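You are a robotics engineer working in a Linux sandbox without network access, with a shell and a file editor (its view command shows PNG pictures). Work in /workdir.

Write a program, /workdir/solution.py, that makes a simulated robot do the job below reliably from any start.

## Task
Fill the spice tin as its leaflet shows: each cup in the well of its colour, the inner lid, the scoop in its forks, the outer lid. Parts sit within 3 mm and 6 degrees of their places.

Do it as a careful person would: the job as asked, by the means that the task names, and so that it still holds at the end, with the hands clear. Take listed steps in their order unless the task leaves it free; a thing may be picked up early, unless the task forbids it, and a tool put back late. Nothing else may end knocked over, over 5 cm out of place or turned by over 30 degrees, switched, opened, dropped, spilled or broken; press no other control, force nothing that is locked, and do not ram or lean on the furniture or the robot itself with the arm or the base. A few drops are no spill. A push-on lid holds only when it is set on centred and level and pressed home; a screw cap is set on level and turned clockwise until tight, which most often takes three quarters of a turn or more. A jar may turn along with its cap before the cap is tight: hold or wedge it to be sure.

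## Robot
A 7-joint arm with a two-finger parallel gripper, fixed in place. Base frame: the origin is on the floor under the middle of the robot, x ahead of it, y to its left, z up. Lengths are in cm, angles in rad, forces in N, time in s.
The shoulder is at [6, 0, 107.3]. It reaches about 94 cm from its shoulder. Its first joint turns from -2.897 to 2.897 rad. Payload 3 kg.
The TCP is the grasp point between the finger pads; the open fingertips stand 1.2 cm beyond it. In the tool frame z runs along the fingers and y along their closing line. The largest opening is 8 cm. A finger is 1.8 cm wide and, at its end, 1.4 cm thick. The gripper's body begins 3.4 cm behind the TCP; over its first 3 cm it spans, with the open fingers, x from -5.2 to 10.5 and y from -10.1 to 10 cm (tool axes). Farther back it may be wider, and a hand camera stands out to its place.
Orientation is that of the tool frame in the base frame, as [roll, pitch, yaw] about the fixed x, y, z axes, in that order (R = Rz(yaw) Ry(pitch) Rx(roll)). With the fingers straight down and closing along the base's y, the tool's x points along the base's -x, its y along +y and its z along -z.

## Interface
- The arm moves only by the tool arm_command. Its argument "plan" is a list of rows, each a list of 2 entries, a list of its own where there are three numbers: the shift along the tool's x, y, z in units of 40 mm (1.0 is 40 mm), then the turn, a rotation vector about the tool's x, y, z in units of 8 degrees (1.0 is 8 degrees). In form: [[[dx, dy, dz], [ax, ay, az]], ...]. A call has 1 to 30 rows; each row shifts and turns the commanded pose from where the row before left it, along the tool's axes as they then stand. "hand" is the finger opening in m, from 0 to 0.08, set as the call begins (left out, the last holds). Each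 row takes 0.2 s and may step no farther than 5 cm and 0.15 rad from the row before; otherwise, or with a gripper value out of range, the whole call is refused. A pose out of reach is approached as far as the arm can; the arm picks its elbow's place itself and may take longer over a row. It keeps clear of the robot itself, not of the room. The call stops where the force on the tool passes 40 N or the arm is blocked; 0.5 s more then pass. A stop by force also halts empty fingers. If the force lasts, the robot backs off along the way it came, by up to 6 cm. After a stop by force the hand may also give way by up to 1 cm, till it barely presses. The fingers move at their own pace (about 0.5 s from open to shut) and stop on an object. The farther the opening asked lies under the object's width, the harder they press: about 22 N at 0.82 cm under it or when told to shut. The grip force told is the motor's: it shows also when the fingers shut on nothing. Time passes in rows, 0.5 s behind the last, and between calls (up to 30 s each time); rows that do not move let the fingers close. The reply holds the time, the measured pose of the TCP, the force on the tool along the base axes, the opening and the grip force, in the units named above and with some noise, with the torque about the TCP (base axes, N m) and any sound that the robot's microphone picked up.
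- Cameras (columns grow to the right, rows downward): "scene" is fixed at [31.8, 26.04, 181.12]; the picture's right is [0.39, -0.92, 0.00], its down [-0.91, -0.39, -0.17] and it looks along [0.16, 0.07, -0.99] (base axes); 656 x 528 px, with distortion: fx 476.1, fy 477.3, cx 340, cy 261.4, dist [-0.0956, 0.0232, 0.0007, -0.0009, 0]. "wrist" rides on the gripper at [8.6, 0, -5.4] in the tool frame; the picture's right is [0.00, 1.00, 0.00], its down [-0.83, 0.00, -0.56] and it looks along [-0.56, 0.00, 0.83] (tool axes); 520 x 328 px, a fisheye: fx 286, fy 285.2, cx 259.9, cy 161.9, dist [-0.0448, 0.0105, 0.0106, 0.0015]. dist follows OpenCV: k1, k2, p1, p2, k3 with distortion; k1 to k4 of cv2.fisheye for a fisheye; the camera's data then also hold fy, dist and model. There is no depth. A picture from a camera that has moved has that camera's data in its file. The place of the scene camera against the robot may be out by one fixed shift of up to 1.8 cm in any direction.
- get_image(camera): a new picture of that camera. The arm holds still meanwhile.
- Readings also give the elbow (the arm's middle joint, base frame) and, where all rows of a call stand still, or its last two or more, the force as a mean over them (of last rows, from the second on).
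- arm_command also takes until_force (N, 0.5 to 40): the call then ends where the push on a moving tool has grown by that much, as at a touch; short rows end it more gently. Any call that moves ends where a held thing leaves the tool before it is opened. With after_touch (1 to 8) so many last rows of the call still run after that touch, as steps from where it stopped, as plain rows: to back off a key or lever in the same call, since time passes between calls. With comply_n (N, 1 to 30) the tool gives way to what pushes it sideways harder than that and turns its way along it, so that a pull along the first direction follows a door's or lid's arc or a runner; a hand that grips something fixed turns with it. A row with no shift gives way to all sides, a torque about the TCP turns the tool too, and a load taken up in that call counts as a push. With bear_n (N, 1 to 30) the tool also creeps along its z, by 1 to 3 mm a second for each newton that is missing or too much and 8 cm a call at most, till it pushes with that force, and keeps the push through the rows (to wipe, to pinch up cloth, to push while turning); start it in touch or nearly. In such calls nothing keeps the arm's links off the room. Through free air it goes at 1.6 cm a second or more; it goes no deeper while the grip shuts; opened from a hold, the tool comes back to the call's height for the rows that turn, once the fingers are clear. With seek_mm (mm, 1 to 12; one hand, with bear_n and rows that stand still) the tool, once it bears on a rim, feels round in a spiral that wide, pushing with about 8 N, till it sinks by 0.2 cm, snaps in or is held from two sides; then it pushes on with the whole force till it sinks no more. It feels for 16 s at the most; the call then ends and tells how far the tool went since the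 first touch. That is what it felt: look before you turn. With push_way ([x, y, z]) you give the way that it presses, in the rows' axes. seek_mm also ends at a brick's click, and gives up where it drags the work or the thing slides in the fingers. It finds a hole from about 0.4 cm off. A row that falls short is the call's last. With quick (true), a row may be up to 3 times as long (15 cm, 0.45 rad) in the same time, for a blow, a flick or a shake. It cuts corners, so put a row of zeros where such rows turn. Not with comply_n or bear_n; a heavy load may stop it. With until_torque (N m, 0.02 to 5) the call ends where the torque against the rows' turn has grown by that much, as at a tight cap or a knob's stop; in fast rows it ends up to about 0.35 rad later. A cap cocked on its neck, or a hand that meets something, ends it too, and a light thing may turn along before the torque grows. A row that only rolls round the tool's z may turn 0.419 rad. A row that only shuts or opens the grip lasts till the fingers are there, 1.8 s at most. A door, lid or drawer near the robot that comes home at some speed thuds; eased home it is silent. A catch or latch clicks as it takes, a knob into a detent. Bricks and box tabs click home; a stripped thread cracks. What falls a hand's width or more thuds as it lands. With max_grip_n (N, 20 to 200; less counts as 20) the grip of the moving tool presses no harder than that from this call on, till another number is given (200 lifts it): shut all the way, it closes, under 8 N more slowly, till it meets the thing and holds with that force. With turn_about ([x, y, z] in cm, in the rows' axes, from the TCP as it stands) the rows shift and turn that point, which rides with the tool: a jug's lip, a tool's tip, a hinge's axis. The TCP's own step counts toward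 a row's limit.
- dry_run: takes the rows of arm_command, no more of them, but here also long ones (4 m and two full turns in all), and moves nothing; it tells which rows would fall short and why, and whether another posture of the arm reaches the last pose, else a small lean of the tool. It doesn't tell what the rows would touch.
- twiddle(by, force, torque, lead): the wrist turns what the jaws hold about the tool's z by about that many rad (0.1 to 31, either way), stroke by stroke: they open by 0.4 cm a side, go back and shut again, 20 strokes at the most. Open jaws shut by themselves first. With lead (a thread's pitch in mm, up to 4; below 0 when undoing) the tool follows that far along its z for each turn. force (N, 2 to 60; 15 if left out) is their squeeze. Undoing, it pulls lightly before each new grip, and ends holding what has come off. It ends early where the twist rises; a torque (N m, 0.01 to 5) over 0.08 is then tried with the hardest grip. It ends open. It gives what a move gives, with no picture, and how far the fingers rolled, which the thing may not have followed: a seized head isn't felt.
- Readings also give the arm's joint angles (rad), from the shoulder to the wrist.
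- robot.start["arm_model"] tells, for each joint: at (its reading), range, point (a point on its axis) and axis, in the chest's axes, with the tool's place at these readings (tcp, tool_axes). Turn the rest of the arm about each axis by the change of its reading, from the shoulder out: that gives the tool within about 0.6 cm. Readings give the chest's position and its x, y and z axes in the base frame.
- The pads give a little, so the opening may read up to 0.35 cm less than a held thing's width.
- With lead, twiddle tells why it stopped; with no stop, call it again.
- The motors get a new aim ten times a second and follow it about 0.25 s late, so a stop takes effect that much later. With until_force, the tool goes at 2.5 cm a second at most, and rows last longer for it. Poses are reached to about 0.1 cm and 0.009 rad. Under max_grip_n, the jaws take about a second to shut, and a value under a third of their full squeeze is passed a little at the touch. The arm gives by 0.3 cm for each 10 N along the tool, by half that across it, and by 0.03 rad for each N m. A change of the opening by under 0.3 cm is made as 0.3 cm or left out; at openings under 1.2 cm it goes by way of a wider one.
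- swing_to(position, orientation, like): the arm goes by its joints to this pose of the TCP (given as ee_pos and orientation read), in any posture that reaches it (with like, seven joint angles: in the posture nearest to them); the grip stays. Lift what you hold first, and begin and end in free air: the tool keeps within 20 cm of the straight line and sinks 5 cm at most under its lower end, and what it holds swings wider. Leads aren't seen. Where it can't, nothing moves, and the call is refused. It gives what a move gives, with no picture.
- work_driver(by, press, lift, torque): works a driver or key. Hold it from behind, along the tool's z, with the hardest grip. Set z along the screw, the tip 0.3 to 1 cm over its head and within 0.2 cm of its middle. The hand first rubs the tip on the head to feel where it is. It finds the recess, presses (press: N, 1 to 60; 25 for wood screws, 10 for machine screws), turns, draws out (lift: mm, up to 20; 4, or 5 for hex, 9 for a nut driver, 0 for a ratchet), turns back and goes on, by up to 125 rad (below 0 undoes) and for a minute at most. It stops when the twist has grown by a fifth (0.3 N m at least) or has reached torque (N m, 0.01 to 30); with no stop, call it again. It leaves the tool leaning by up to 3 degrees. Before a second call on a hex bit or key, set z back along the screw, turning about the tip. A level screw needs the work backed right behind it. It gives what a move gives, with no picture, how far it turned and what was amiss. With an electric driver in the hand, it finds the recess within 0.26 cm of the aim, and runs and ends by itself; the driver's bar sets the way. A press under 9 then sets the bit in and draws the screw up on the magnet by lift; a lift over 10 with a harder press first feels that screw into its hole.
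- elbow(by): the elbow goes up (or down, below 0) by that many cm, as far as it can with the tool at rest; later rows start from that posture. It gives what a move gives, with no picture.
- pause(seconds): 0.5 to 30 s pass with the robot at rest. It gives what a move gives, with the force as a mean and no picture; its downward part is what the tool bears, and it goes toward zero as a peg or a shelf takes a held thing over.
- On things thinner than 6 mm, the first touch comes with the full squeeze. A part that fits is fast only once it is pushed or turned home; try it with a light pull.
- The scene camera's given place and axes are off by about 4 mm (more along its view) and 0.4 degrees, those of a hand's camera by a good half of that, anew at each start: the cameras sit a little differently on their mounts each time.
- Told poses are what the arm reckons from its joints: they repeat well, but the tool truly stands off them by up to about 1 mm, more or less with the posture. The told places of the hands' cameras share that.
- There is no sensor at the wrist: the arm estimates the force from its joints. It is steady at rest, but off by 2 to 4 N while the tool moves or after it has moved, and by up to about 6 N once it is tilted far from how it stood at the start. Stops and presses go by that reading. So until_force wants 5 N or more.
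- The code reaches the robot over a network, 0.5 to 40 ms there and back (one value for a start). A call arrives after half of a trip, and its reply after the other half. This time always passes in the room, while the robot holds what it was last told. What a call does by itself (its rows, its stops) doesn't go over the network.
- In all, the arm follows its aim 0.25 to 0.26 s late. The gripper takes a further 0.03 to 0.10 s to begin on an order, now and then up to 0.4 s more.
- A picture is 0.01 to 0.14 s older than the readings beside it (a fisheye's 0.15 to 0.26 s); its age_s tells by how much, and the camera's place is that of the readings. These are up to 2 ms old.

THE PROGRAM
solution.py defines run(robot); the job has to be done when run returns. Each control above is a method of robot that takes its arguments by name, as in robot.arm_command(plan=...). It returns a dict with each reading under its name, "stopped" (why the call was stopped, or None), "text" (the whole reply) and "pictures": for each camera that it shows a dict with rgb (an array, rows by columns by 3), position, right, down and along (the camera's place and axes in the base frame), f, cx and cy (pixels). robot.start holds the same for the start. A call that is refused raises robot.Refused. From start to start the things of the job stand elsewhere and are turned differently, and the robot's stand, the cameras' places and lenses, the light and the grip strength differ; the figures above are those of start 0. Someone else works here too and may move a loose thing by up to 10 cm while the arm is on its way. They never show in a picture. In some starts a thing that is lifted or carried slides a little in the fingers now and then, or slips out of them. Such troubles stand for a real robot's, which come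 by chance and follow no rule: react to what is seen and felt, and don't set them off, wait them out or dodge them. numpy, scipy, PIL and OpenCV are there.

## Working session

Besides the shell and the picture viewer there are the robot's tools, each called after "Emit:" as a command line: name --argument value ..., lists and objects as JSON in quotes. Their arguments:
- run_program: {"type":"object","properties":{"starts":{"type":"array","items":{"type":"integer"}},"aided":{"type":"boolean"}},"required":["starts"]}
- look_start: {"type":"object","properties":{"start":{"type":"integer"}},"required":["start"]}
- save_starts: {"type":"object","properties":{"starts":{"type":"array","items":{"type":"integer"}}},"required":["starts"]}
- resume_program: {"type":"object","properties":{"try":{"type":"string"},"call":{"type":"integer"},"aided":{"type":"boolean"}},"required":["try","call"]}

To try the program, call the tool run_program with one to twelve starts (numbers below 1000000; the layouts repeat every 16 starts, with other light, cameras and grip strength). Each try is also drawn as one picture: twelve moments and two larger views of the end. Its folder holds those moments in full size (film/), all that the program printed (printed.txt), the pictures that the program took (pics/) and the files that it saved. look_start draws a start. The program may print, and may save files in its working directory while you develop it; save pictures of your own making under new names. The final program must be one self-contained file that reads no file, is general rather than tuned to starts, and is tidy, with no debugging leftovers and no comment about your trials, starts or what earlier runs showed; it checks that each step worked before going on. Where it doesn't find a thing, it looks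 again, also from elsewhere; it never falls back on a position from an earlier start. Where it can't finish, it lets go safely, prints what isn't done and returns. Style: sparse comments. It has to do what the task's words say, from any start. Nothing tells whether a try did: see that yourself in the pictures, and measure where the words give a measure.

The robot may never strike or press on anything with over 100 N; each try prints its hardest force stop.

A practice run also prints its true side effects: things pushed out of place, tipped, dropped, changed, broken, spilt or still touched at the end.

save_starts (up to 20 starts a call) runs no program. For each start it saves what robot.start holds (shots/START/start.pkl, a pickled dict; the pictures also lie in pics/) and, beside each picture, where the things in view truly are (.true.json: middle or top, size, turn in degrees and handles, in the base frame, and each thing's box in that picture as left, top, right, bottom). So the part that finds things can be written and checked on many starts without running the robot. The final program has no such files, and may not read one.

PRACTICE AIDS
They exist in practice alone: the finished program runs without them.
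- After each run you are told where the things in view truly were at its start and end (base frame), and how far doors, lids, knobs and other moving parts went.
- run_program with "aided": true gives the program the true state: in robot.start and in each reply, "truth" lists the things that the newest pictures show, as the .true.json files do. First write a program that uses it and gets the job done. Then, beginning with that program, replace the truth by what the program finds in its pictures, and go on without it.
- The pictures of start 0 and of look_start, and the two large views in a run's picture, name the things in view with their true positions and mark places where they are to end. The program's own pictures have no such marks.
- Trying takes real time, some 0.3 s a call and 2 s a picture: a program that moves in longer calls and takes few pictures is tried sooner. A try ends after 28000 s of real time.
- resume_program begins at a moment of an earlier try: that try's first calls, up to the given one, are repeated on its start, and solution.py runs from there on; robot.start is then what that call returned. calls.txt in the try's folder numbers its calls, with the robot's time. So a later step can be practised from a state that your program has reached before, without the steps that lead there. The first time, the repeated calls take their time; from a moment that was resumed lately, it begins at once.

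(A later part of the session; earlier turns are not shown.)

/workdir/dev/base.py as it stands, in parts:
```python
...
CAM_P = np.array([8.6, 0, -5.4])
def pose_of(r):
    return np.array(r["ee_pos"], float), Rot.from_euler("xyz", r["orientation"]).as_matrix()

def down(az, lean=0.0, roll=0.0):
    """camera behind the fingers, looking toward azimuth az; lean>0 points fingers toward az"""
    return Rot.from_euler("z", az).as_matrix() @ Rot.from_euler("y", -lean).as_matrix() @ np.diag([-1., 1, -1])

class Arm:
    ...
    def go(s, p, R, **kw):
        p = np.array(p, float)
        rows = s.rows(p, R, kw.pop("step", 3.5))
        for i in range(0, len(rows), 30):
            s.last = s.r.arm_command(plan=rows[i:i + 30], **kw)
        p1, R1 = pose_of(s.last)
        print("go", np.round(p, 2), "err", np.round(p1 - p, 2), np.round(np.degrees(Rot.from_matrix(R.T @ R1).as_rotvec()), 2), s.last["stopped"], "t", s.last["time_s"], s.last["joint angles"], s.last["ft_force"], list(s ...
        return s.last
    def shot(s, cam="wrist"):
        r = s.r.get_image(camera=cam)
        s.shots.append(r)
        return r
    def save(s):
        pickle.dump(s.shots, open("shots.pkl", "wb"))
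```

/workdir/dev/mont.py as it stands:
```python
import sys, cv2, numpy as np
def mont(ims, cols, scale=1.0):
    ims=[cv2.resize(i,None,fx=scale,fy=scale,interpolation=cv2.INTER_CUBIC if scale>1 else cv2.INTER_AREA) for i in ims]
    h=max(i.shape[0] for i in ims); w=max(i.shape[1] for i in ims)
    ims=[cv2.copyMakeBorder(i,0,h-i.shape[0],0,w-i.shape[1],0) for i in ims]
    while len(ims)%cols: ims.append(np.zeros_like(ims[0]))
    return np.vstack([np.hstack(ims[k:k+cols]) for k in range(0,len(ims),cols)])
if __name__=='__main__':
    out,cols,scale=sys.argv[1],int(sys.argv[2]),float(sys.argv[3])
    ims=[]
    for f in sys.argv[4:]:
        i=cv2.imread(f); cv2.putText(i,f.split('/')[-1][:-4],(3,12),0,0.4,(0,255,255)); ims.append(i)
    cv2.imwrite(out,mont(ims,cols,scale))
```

View /tmp/a.png

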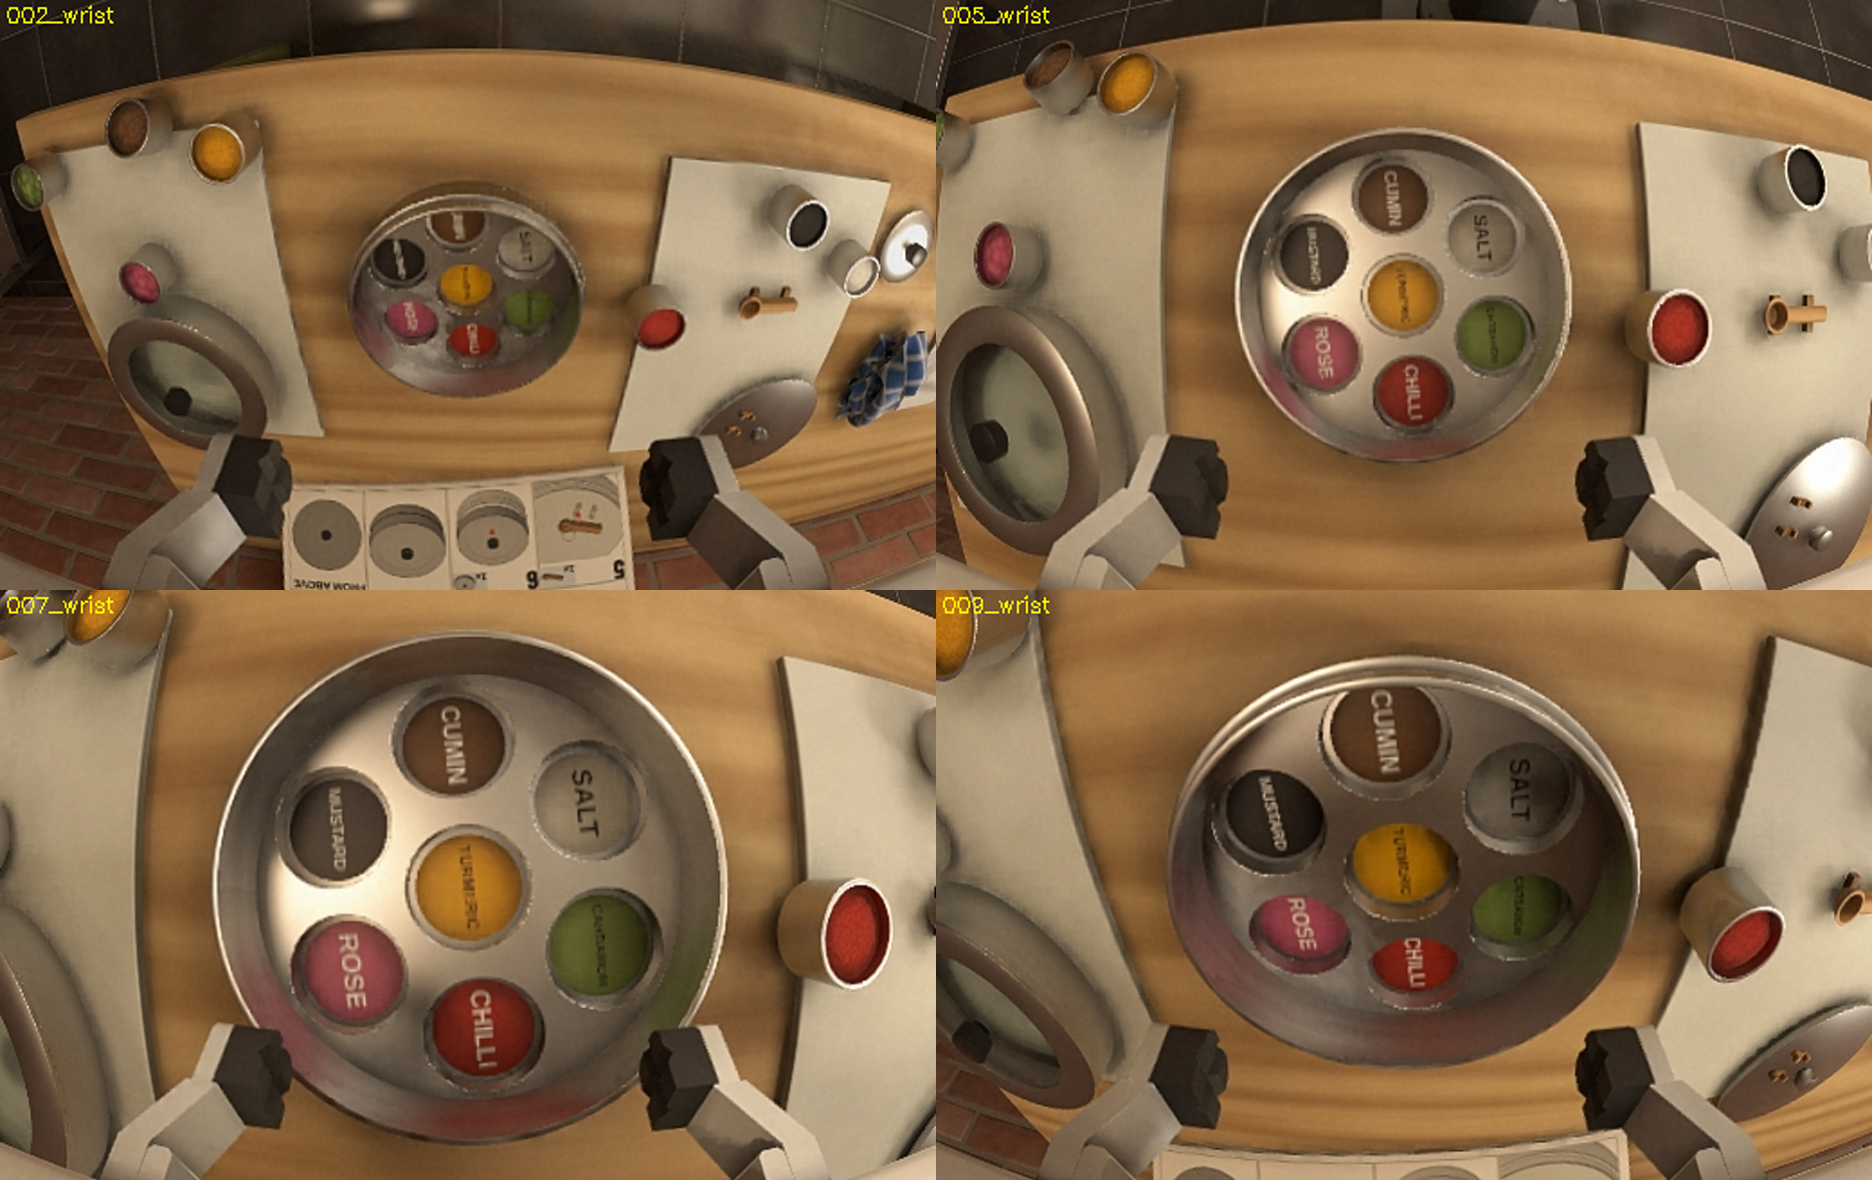

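View /tmp/b.png

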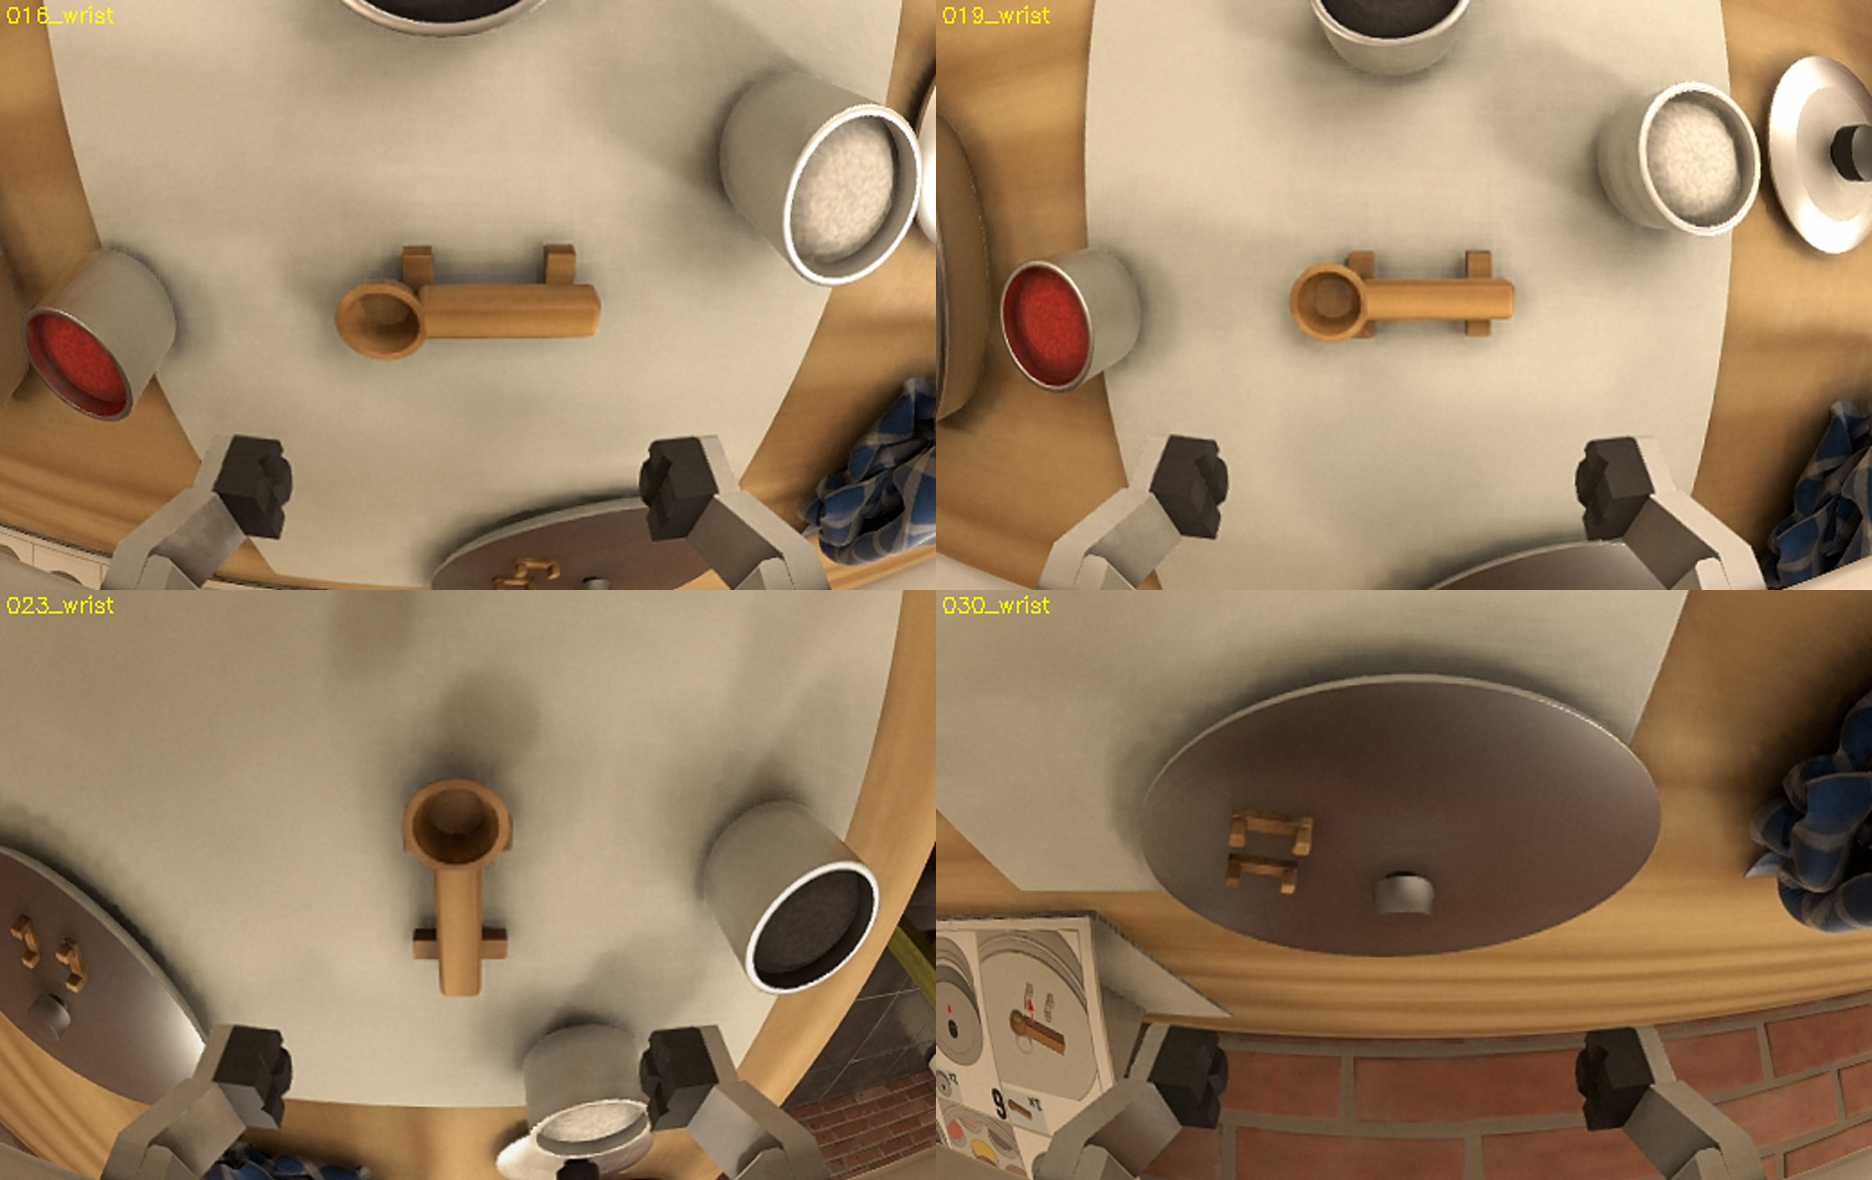

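View /tmp/c.png

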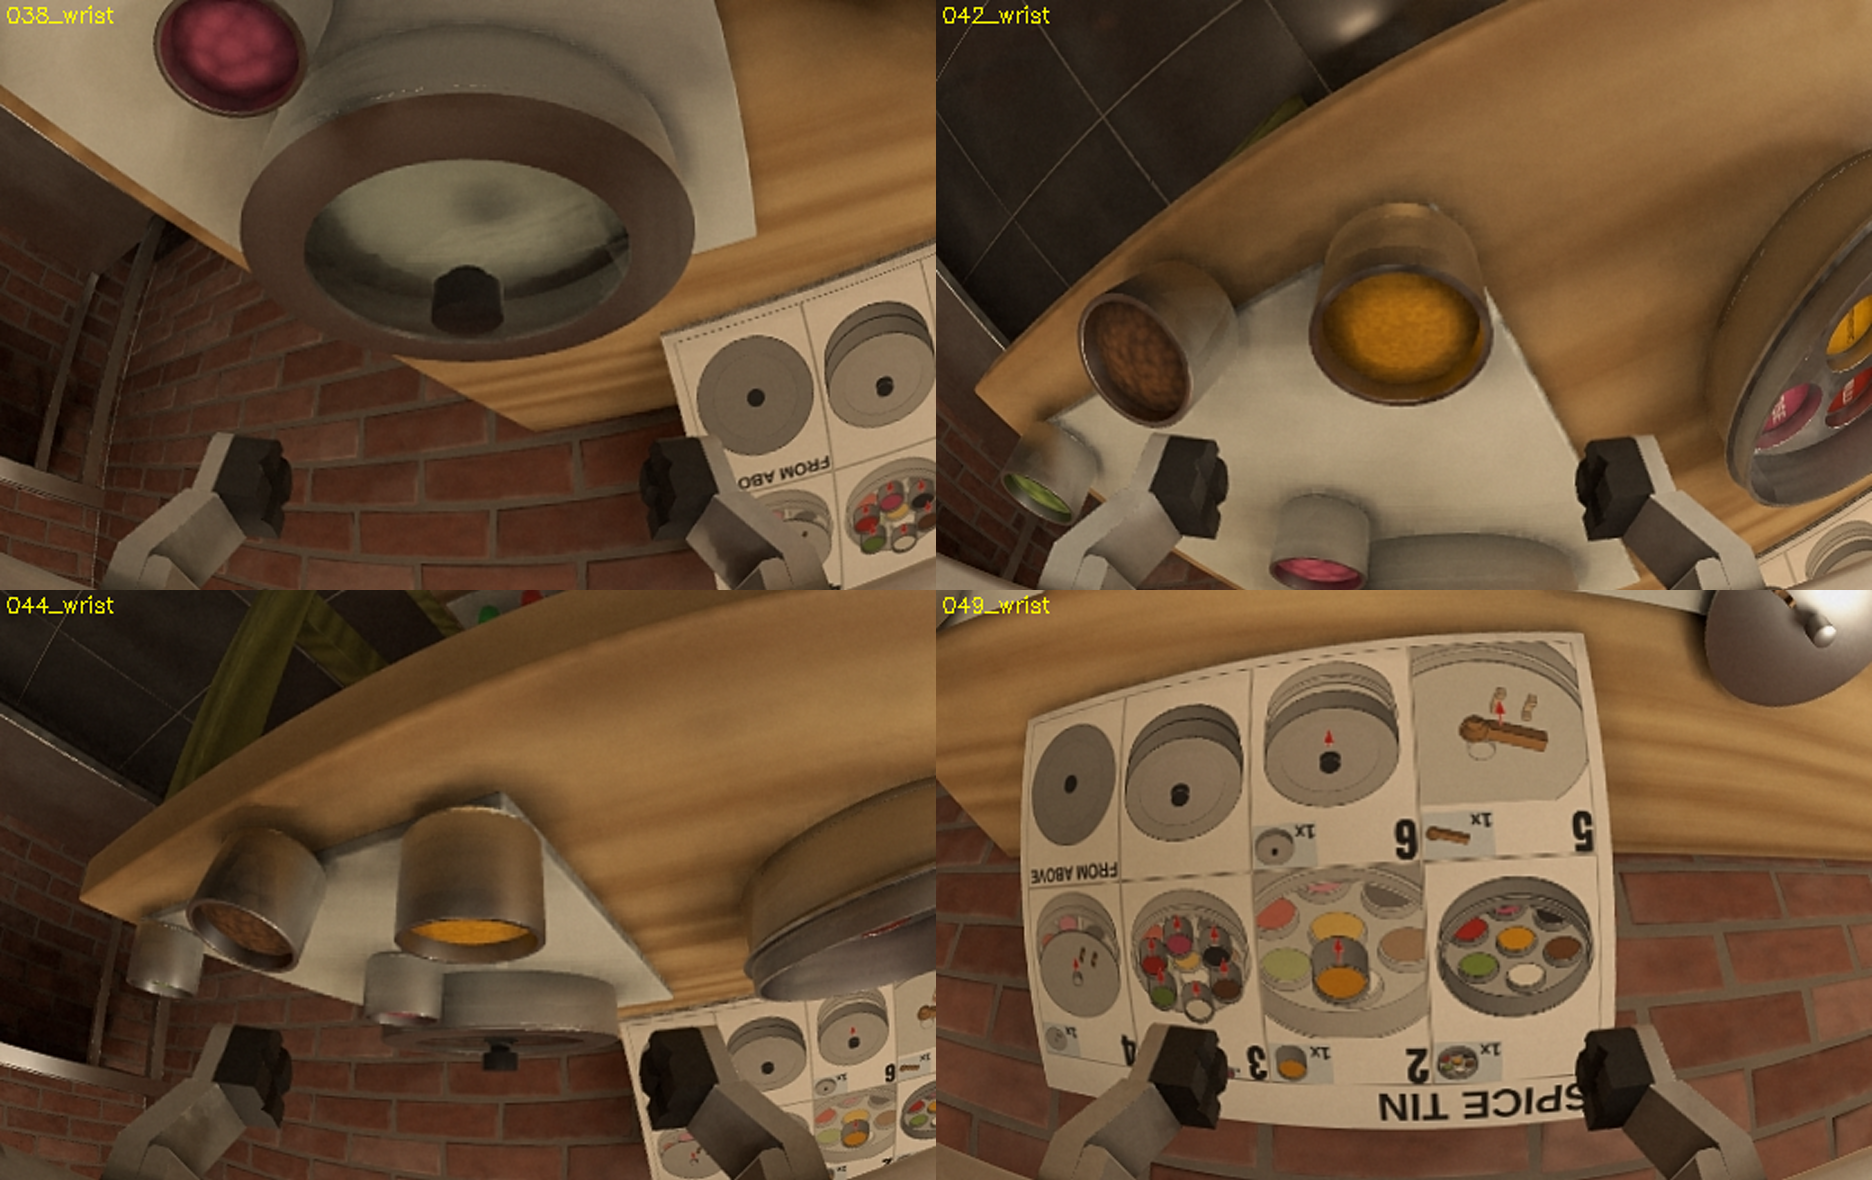

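```bash
cd /workdir && python3 -c "
import pickle, numpy as np
from scipy.spatial.transform import Rotation as Rot
np.set_printoptions(precision=3,suppress=True,linewidth=200)
for i in range(16):
    s=pickle.load(open(f'shots/{i}/start.pkl','rb'))
    R=Rot.from_euler('xyz',s['orientation']).as_matrix(); p=np.array(s['ee_pos'])
    c=s['pictures']['wrist']
    print(i,R.T@(c['position']-p), R.T@c['along'], R.T@c['right'], c['f'],c['fy'],c['cx'],c['cy'],c['dist'],c['rgb'].shape,c['age_s'], s['arm_model']['point'][0], s['pictures']['scene']['model'])
"; python3 -c "import torch" ; python3 -c "import sklearn"; python3 -c "import matplotlib; print('mpl')"; python3 -c "import numba"; python3 -c "import mujoco"; python3 -c "import pyflakes"; python3 --version
```

```text
0 [ 8.64  -0.056 -5.42 ] [-0.562  0.     0.827] [-0.  1. -0.] 286.0 285.2 259.9 161.9 [-0.045  0.011  0.011  0.002] (328, 520, 3) 0.193 [6.0, 0.0, 0.0] radial
1 [ 8.65  -0.044 -5.41 ] [-0.563 -0.     0.826] [0.001 1.    0.001] 286.0 285.2 259.9 161.9 [-0.045  0.011  0.011  0.002] (328, 520, 3) 0.21 [6.0, 0.0, 0.0] radial
2 [ 8.64  -0.052 -5.43 ] [-0.561 -0.002  0.828] [-0.001  1.     0.002] 286.0 285.2 259.9 161.9 [-0.045  0.011  0.011  0.002] (328, 520, 3) 0.204 [6.0, 0.0, 0.0] radial
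3 [ 8.64 -0.06 -5.43] [-0.562  0.001  0.827] [ 0.001  1.    -0.   ] 286.0 285.2 259.9 161.9 [-0.045  0.011  0.011  0.002] (328, 520, 3) 0.241 [6.0, 0.0, 0.0] radial
4 [ 8.61  -0.083 -5.45 ] [-0.563  0.     0.827] [ 0.  1. -0.] 286.0 285.2 259.9 161.9 [-0.045  0.011  0.011  0.002] (328, 520, 3) 0.174 [6.0, 0.0, 0.0] radial
5 [ 8.63  -0.063 -5.44 ] [-0.562  0.001  0.827] [ 0.001  1.    -0.001] 286.0 285.2 259.9 161.9 [-0.045  0.011  0.011  0.002] (328, 520, 3) 0.157 [6.0, 0.0, 0.0] radial
6 [ 8.62  -0.084 -5.42 ] [-0.563  0.001  0.827] [ 0.001  1.    -0.001] 286.0 285.2 259.9 161.9 [-0.045  0.011  0.011  0.002] (328, 520, 3) 0.187 [6.0, 0.0, 0.0] radial
7 [ 8.62  -0.082 -5.44 ] [-0.561  0.001  0.828] [ 0.002  1.    -0.   ] 286.0 285.2 259.9 161.9 [-0.045  0.011  0.011  0.002] (328, 520, 3) 0.188 [6.0, 0.0, 0.0] radial
8 [ 8.631 -0.074 -5.433] [-0.564 -0.     0.826] [0.    1.    0.001] 286.0 285.2 259.9 161.9 [-0.045  0.011  0.011  0.002] (328, 520, 3) 0.196 [6.0, 0.0, 0.0] radial
9 [ 8.64  -0.048 -5.43 ] [-0.563  0.     0.827] [-0.     1.    -0.001] 286.0 285.2 259.9 161.9 [-0.045  0.011  0.011  0.002] (328, 520, 3) 0.219 [6.0, 0.0, 0.0] radial
10 [ 8.63  -0.085 -5.43 ] [-0.562 -0.002  0.827] [-0.002  1.     0.   ] 286.0 285.2 259.9 161.9 [-0.045  0.011  0.011  0.002] (328, 520, 3) 0.183 [6.0, 0.0, 0.0] radial
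11 [ 8.62  -0.053 -5.46 ] [-0.561 -0.001  0.828] [-0.002  1.     0.   ] 286.0 285.2 259.9 161.9 [-0.045  0.011  0.011  0.002] (328, 520, 3) 0.212 [6.0, 0.0, 0.0] radial
12 [ 8.62 -0.08 -5.42] [-0.564  0.001  0.826] [ 0.     1.    -0.001] 286.0 285.2 259.9 161.9 [-0.045  0.011  0.011  0.002] (328, 520, 3) 0.222 [6.0, 0.0, 0.0] radial
13 [ 8.61  -0.097 -5.45 ] [-0.563  0.001  0.826] [ 0.001  1.    -0.001] 286.0 285.2 259.9 161.9 [-0.045  0.011  0.011  0.002] (328, 520, 3) 0.163 [6.0, 0.0, 0.0] radial
14 [ 8.601 -0.068 -5.443] [-0.562 -0.001  0.827] [-0.001  1.     0.001] 286.0 285.2 259.9 161.9 [-0.045  0.011  0.011  0.002] (328, 520, 3) 0.162 [6.0, 0.0, 0.0] radial
15 [ 8.64  -0.049 -5.44 ] [-0.561  0.001  0.828] [ 0.  1. -0.] 286.0 285.2 259.9 161.9 [-0.045  0.011  0.011  0.002] (328, 520, 3) 0.164 [6.0, 0.0, 0.0] radial
Python 3.13.15Traceback (most recent call last):
  File "<string>", line 1, in <module>
    import torch
ModuleNotFoundError: No module named 'torch'
Traceback (most recent call last):
  File "<string>", line 1, in <module>
    import sklearn
ModuleNotFoundError: No module named 'sklearn'
Traceback (most recent call last):
  File "<string>", line 1, in <module>
    import matplotlib; print('mpl')
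    ^^^^^^^^^^^^^^^^^
ModuleNotFoundError: No module named 'matplotlib'
Traceback (most recent call last):
  File "<string>", line 1, in <module>
    import numba
ModuleNotFoundError: No module named 'numba'
Traceback (most recent call last):
  File "<string>", line 1, in <module>
    import pyflakes
ModuleNotFoundError: No module named 'pyflakes'
```

```bash
cd /workdir && cat dev/base.py > solution.py && cat >> solution.py <<'EOF'

def look(a, target, az, pitch_from_vertical, dist):
    az = np.radians(az)
    R = down(az, np.radians(pitch_from_vertical - 34.2))
    along = R @ np.array([-0.562, 0, 0.827])
    c = np.array(target) - along * dist
    p = c - R @ CAM_P
    a.go(p, R)
    a.last = a.r.pause(seconds=0.5)
    return a.shot()

def up(a, z=96):
    p, R = pose_of(a.last)
    a.go([p[0], p[1], max(z, p[2])], R)

def run(robot):
    a = Arm(robot)
    T = {t["name"]: t for t in robot.start["truth"]}
    tin = np.array(T["round spice tin"]["centre"])
    for az, pv, d in [(45, 0, 20), (45, 20, 20), (45, 34, 22), (100, 34, 22), (135, 25, 20), (170, 34, 22), (100, 50, 24), (45, 60, 22), (-10, 34, 22), (-45, 25, 20), (-45, 65, 22)]:
        look(a, tin, az, pv, d)
    up(a)
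    il = np.array(T["inner lid"]["centre"])
    f = il + [-2.5, -2.5, 0]
    look(a, f, 45, 34, 30)
    for az, pv, d in [(45, 34, 14), (45, 10, 15), (45, 60, 14), (90, 34, 14), (135, 34, 14), (135, 55, 15), (135, 15, 16), (0, 34, 15), (-45, 34, 15), (-45, 55, 16)]:
        look(a, f, az, pv, d)
    up(a)
    sc = np.array(T["wooden spice scoop"]["centre"])
    look(a, sc, 45, 34, 25)
    for az, pv, d in [(45, 34, 13), (45, 55, 14), (90, 34, 13), (135, 34, 13), (135, 55, 15), (135, 10, 15)]:
        look(a, sc, az, pv, d)
    up(a)
    ol = np.array(T["outer lid"]["centre"]) + [0, 0, 1.5]
    look(a, ol, 15, 50, 30)
    for az, pv, d in [(15, 45, 18), (15, 70, 16), (70, 45, 20), (110, 40, 20), (-40, 45, 20)]:
        look(a, ol, az, pv, d)
    up(a)
    a.save()
EOF
```

```text
(no output)
```

Emit:
run_program --starts '[14]' --aided true

```text
start 14: the program ran to its end; ended at 113 s after 109 calls; force stops 0; side effects: none; picture: runs/004_start14/film.png
truly, at the start (base frame, cm): round spice tin middle [52.1, 41.8, 76.4], turned -137.0 degrees; turmeric cup middle [52.3, 19.1, 76.6], turned 14.0 degrees; chilli cup middle [22.9, 49.9, 76.6], turned -44.0 degrees; cardamom cup middle [63.9, 4.1, 76.3], turned -168.0 degrees; salt cup middle [16.5, 58.3, 76.6], turned 146.0 degrees; cumin cup middle [62.1, 23.8, 76.6], turned -118.0 degrees; mustard seed cup middle [25.5, 41.5, 76.6], turned 103.0 degrees; rose petal cup middle [58.7, 11.8, 76.6], turned -40.0 degrees; inner lid middle [36.8, 64.3, 76.0], turned -44.0 degrees; wooden spice scoop middle [29.0, 55.9, 75.9], turned -44.0 degrees; outer lid middle [76.5, 28.0, 77.7], turned -47.0 degrees
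truly, at the end (base frame, cm): round spice tin middle [52.1, 41.8, 76.4], turned -137.0 degrees; turmeric cup middle [52.3, 19.1, 76.6], turned 14.0 degrees; chilli cup middle [22.9, 49.9, 76.6], turned -44.0 degrees; cardamom cup middle [63.9, 4.1, 76.3], turned -168.0 degrees; salt cup middle [16.5, 58.3, 76.6], turned 146.0 degrees; cumin cup middle [62.1, 23.8, 76.6], turned -118.0 degrees; mustard seed cup middle [25.5, 41.5, 76.6], turned 103.0 degrees; rose petal cup middle [58.7, 11.8, 76.6], turned -40.0 degrees; inner lid middle [36.8, 64.3, 76.0], turned -44.0 degrees; wooden spice scoop middle [29.0, 55.9, 75.9], turned -44.0 degrees; outer lid middle [76.5, 28.0, 77.7], turned -47.0 degrees; spice board middle [71.1, 22.9, 74.4], turned -47.0 degrees; spice tin leaflet middle [69.5, 67.3, 87.3], turned -45.0 degrees
3] [-0.16  0.    0.12] None t 66.2 [1.855, 1.047, -0.822, 1.428, 0.419, 1.091, 1.84] [0.7, 1.1, -0.8] []
go [32.06 64.01 96.  ] err [0.04 0.11 0.08] [ 0.33 -0.   -0.21] None t 68.5 [1.899, 0.887, -0.922, 1.381, 0.344, 1.295, 1.813] [-1.3, 1.2, -0.9] []
go [25.18 52.08 91.19] err [-0.01 -0.   -0.06] [ 0.09 -0.09 -0.01] None t 71.6 [1.862, 0.311, -0.649, 2.189, 0.281, 0.726, 0.237] [-0.1, 0.2, 0.1] []
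go [29.93 56.83 81.25] err [ 0.11 -0.04  0.  ] [0.09 0.03 0.22] None t 73.9 [1.656, 0.668, -0.499, 1.929, 0.496, 0.674, 0.07] [-0.6, 0.8, 0.0] []
go [27.93 54.83 81.94] err [ 0.11  0.03 -0.02] [-0.34  0.   -0.06] None t 76.0 [1.766, 0.576, -0.469, 2.238, 0.572, 0.087, 0.051] [-0.2, 0.8, -0.8] []
go [29.   57.21 81.25] err [ 0.04 -0.07  0.04] [ 0.09  0.2  -0.22] None t 79.0 [1.499, 0.618, -0.316, 1.943, 0.302, 0.634, -0.583] [-0.9, 0.8, 0.3] []
go [28.07 56.83 81.25] err [ 0.07  0.02 -0.06] [ 0.21  0.32 -0.08] None t 81.9 [1.374, 0.585, -0.173, 1.979, 0.154, 0.592, -1.257] [-0.6, 0.7, -0.2] []
go [30.65 54.25 82.51] err [-0.07  0.07 -0.04] [-0.13 -0.4   0.19] None t 84.0 [0.956, 0.513, 0.155, 2.086, 0.592, 0.513, -1.782] [-1.3, 1.6, 0.1] []
go [26.86 58.04 82.22] err [ 0.09 -0.06  0.05] [-0.07 -0.02  0.08] None t 87.0 [1.625, 0.696, -0.354, 1.77, -0.169, 0.937, -0.915] [0.4, 1.6, -0.9] []
go [26.89 57.99 96.  ] err [-0.03  0.02 -0.01] [-0.06 -0.   -0.  ] None t 89.3 [1.66, 0.471, -0.389, 1.742, -0.208, 1.178, -0.963] [-0.5, 1.9, -0.9] []
go [63.72 24.58 95.63] err [0.09 0.17 0.1 ] [-0.23 -0.01 -0.1 ] None t 93.2 [1.138, 0.368, -0.74, 2.098, 0.394, 0.522, -0.117] [-0.5, 0.1, -1.1] []
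go [73.34 27.15 88.23] err [-0.03 -0.01  0.09] [-0.17  0.2   0.18] None t 96.3 [0.871, 0.778, -0.579, 1.609, 0.557, 0.728, -0.187] [-0.7, 2.5, 0.1] []
go [71.77 26.73 85.32] err [ 0.05 -0.01 -0.05] [ 0.15 -0.24 -0.08] None t 98.7 [0.682, 0.717, -0.192, 1.883, 0.845, -0.08, -0.55] [0.2, 1.2, -0.2] []
go [74.9  23.6  89.65] err [-0.08 -0.    0.04] [ 0.29  0.09 -0.16] None t 102.2 [0.468, 0.698, -0.199, 1.545, 0.374, 0.822, -1.147] [0.2, 1.2, -0.4] []
go [77.78 24.47 90.02] err [ 0.03 -0.05 -0.11] [-0.32 -0.1   0.02] None t 104.9 [0.365, 0.873, -0.089, 1.189, 0.192, 1.1, -1.703] [-0.5, 0.3, -0.2] []
go [72.91 31.01 89.65] err [ 0.02 -0.02  0.03] [ 0.07 -0.03 -0.09] None t 110.6 [0.995, 0.89, -0.714, 1.436, 0.449, 0.934, 0.946] [0.0, 0.5, -0.3] []
go [72.93 30.99 96.  ] err [ 0.01 -0.06 -0.06] [0. 0. 0.] None t 113.3 [1.007, 0.806, -0.744, 1.408, 0.396, 1.033, 0.955] [-0.6, 1.0, 0.5] []
```

```bash
cd /workdir/runs/004_start14/pics; ls *wrist.png | tr '\n' ' '; F=($(ls *wrist.png)); python3 /workdir/dev/mont.py /tmp/a.png 3 1.2 ${F[@]:1:12};  python3 /workdir/dev/mont.py /tmp/b.png 3 1.2 ${F[@]:12:12}; python3 /workdir/dev/mont.py /tmp/c.png 3 1.2 ${F[@]:24:12}
```

```text
000_wrist.png 003_wrist.png 007_wrist.png 010_wrist.png 014_wrist.png 017_wrist.png 021_wrist.png 024_wrist.png 028_wrist.png 031_wrist.png 035_wrist.png 038_wrist.png 043_wrist.png 047_wrist.png 050_wrist.png 054_wrist.png 057_wrist.png 061_wrist.png 064_wrist.png 068_wrist.png 072_wrist.png 075_wrist.png 079_wrist.png 084_wrist.png 087_wrist.png 090_wrist.png 094_wrist.png 097_wrist.png 101_wrist.png 104_wrist.png 109_wrist.png 113_wrist.png 116_wrist.png 120_wrist.png 123_wrist.png 127_wrist.png 
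```

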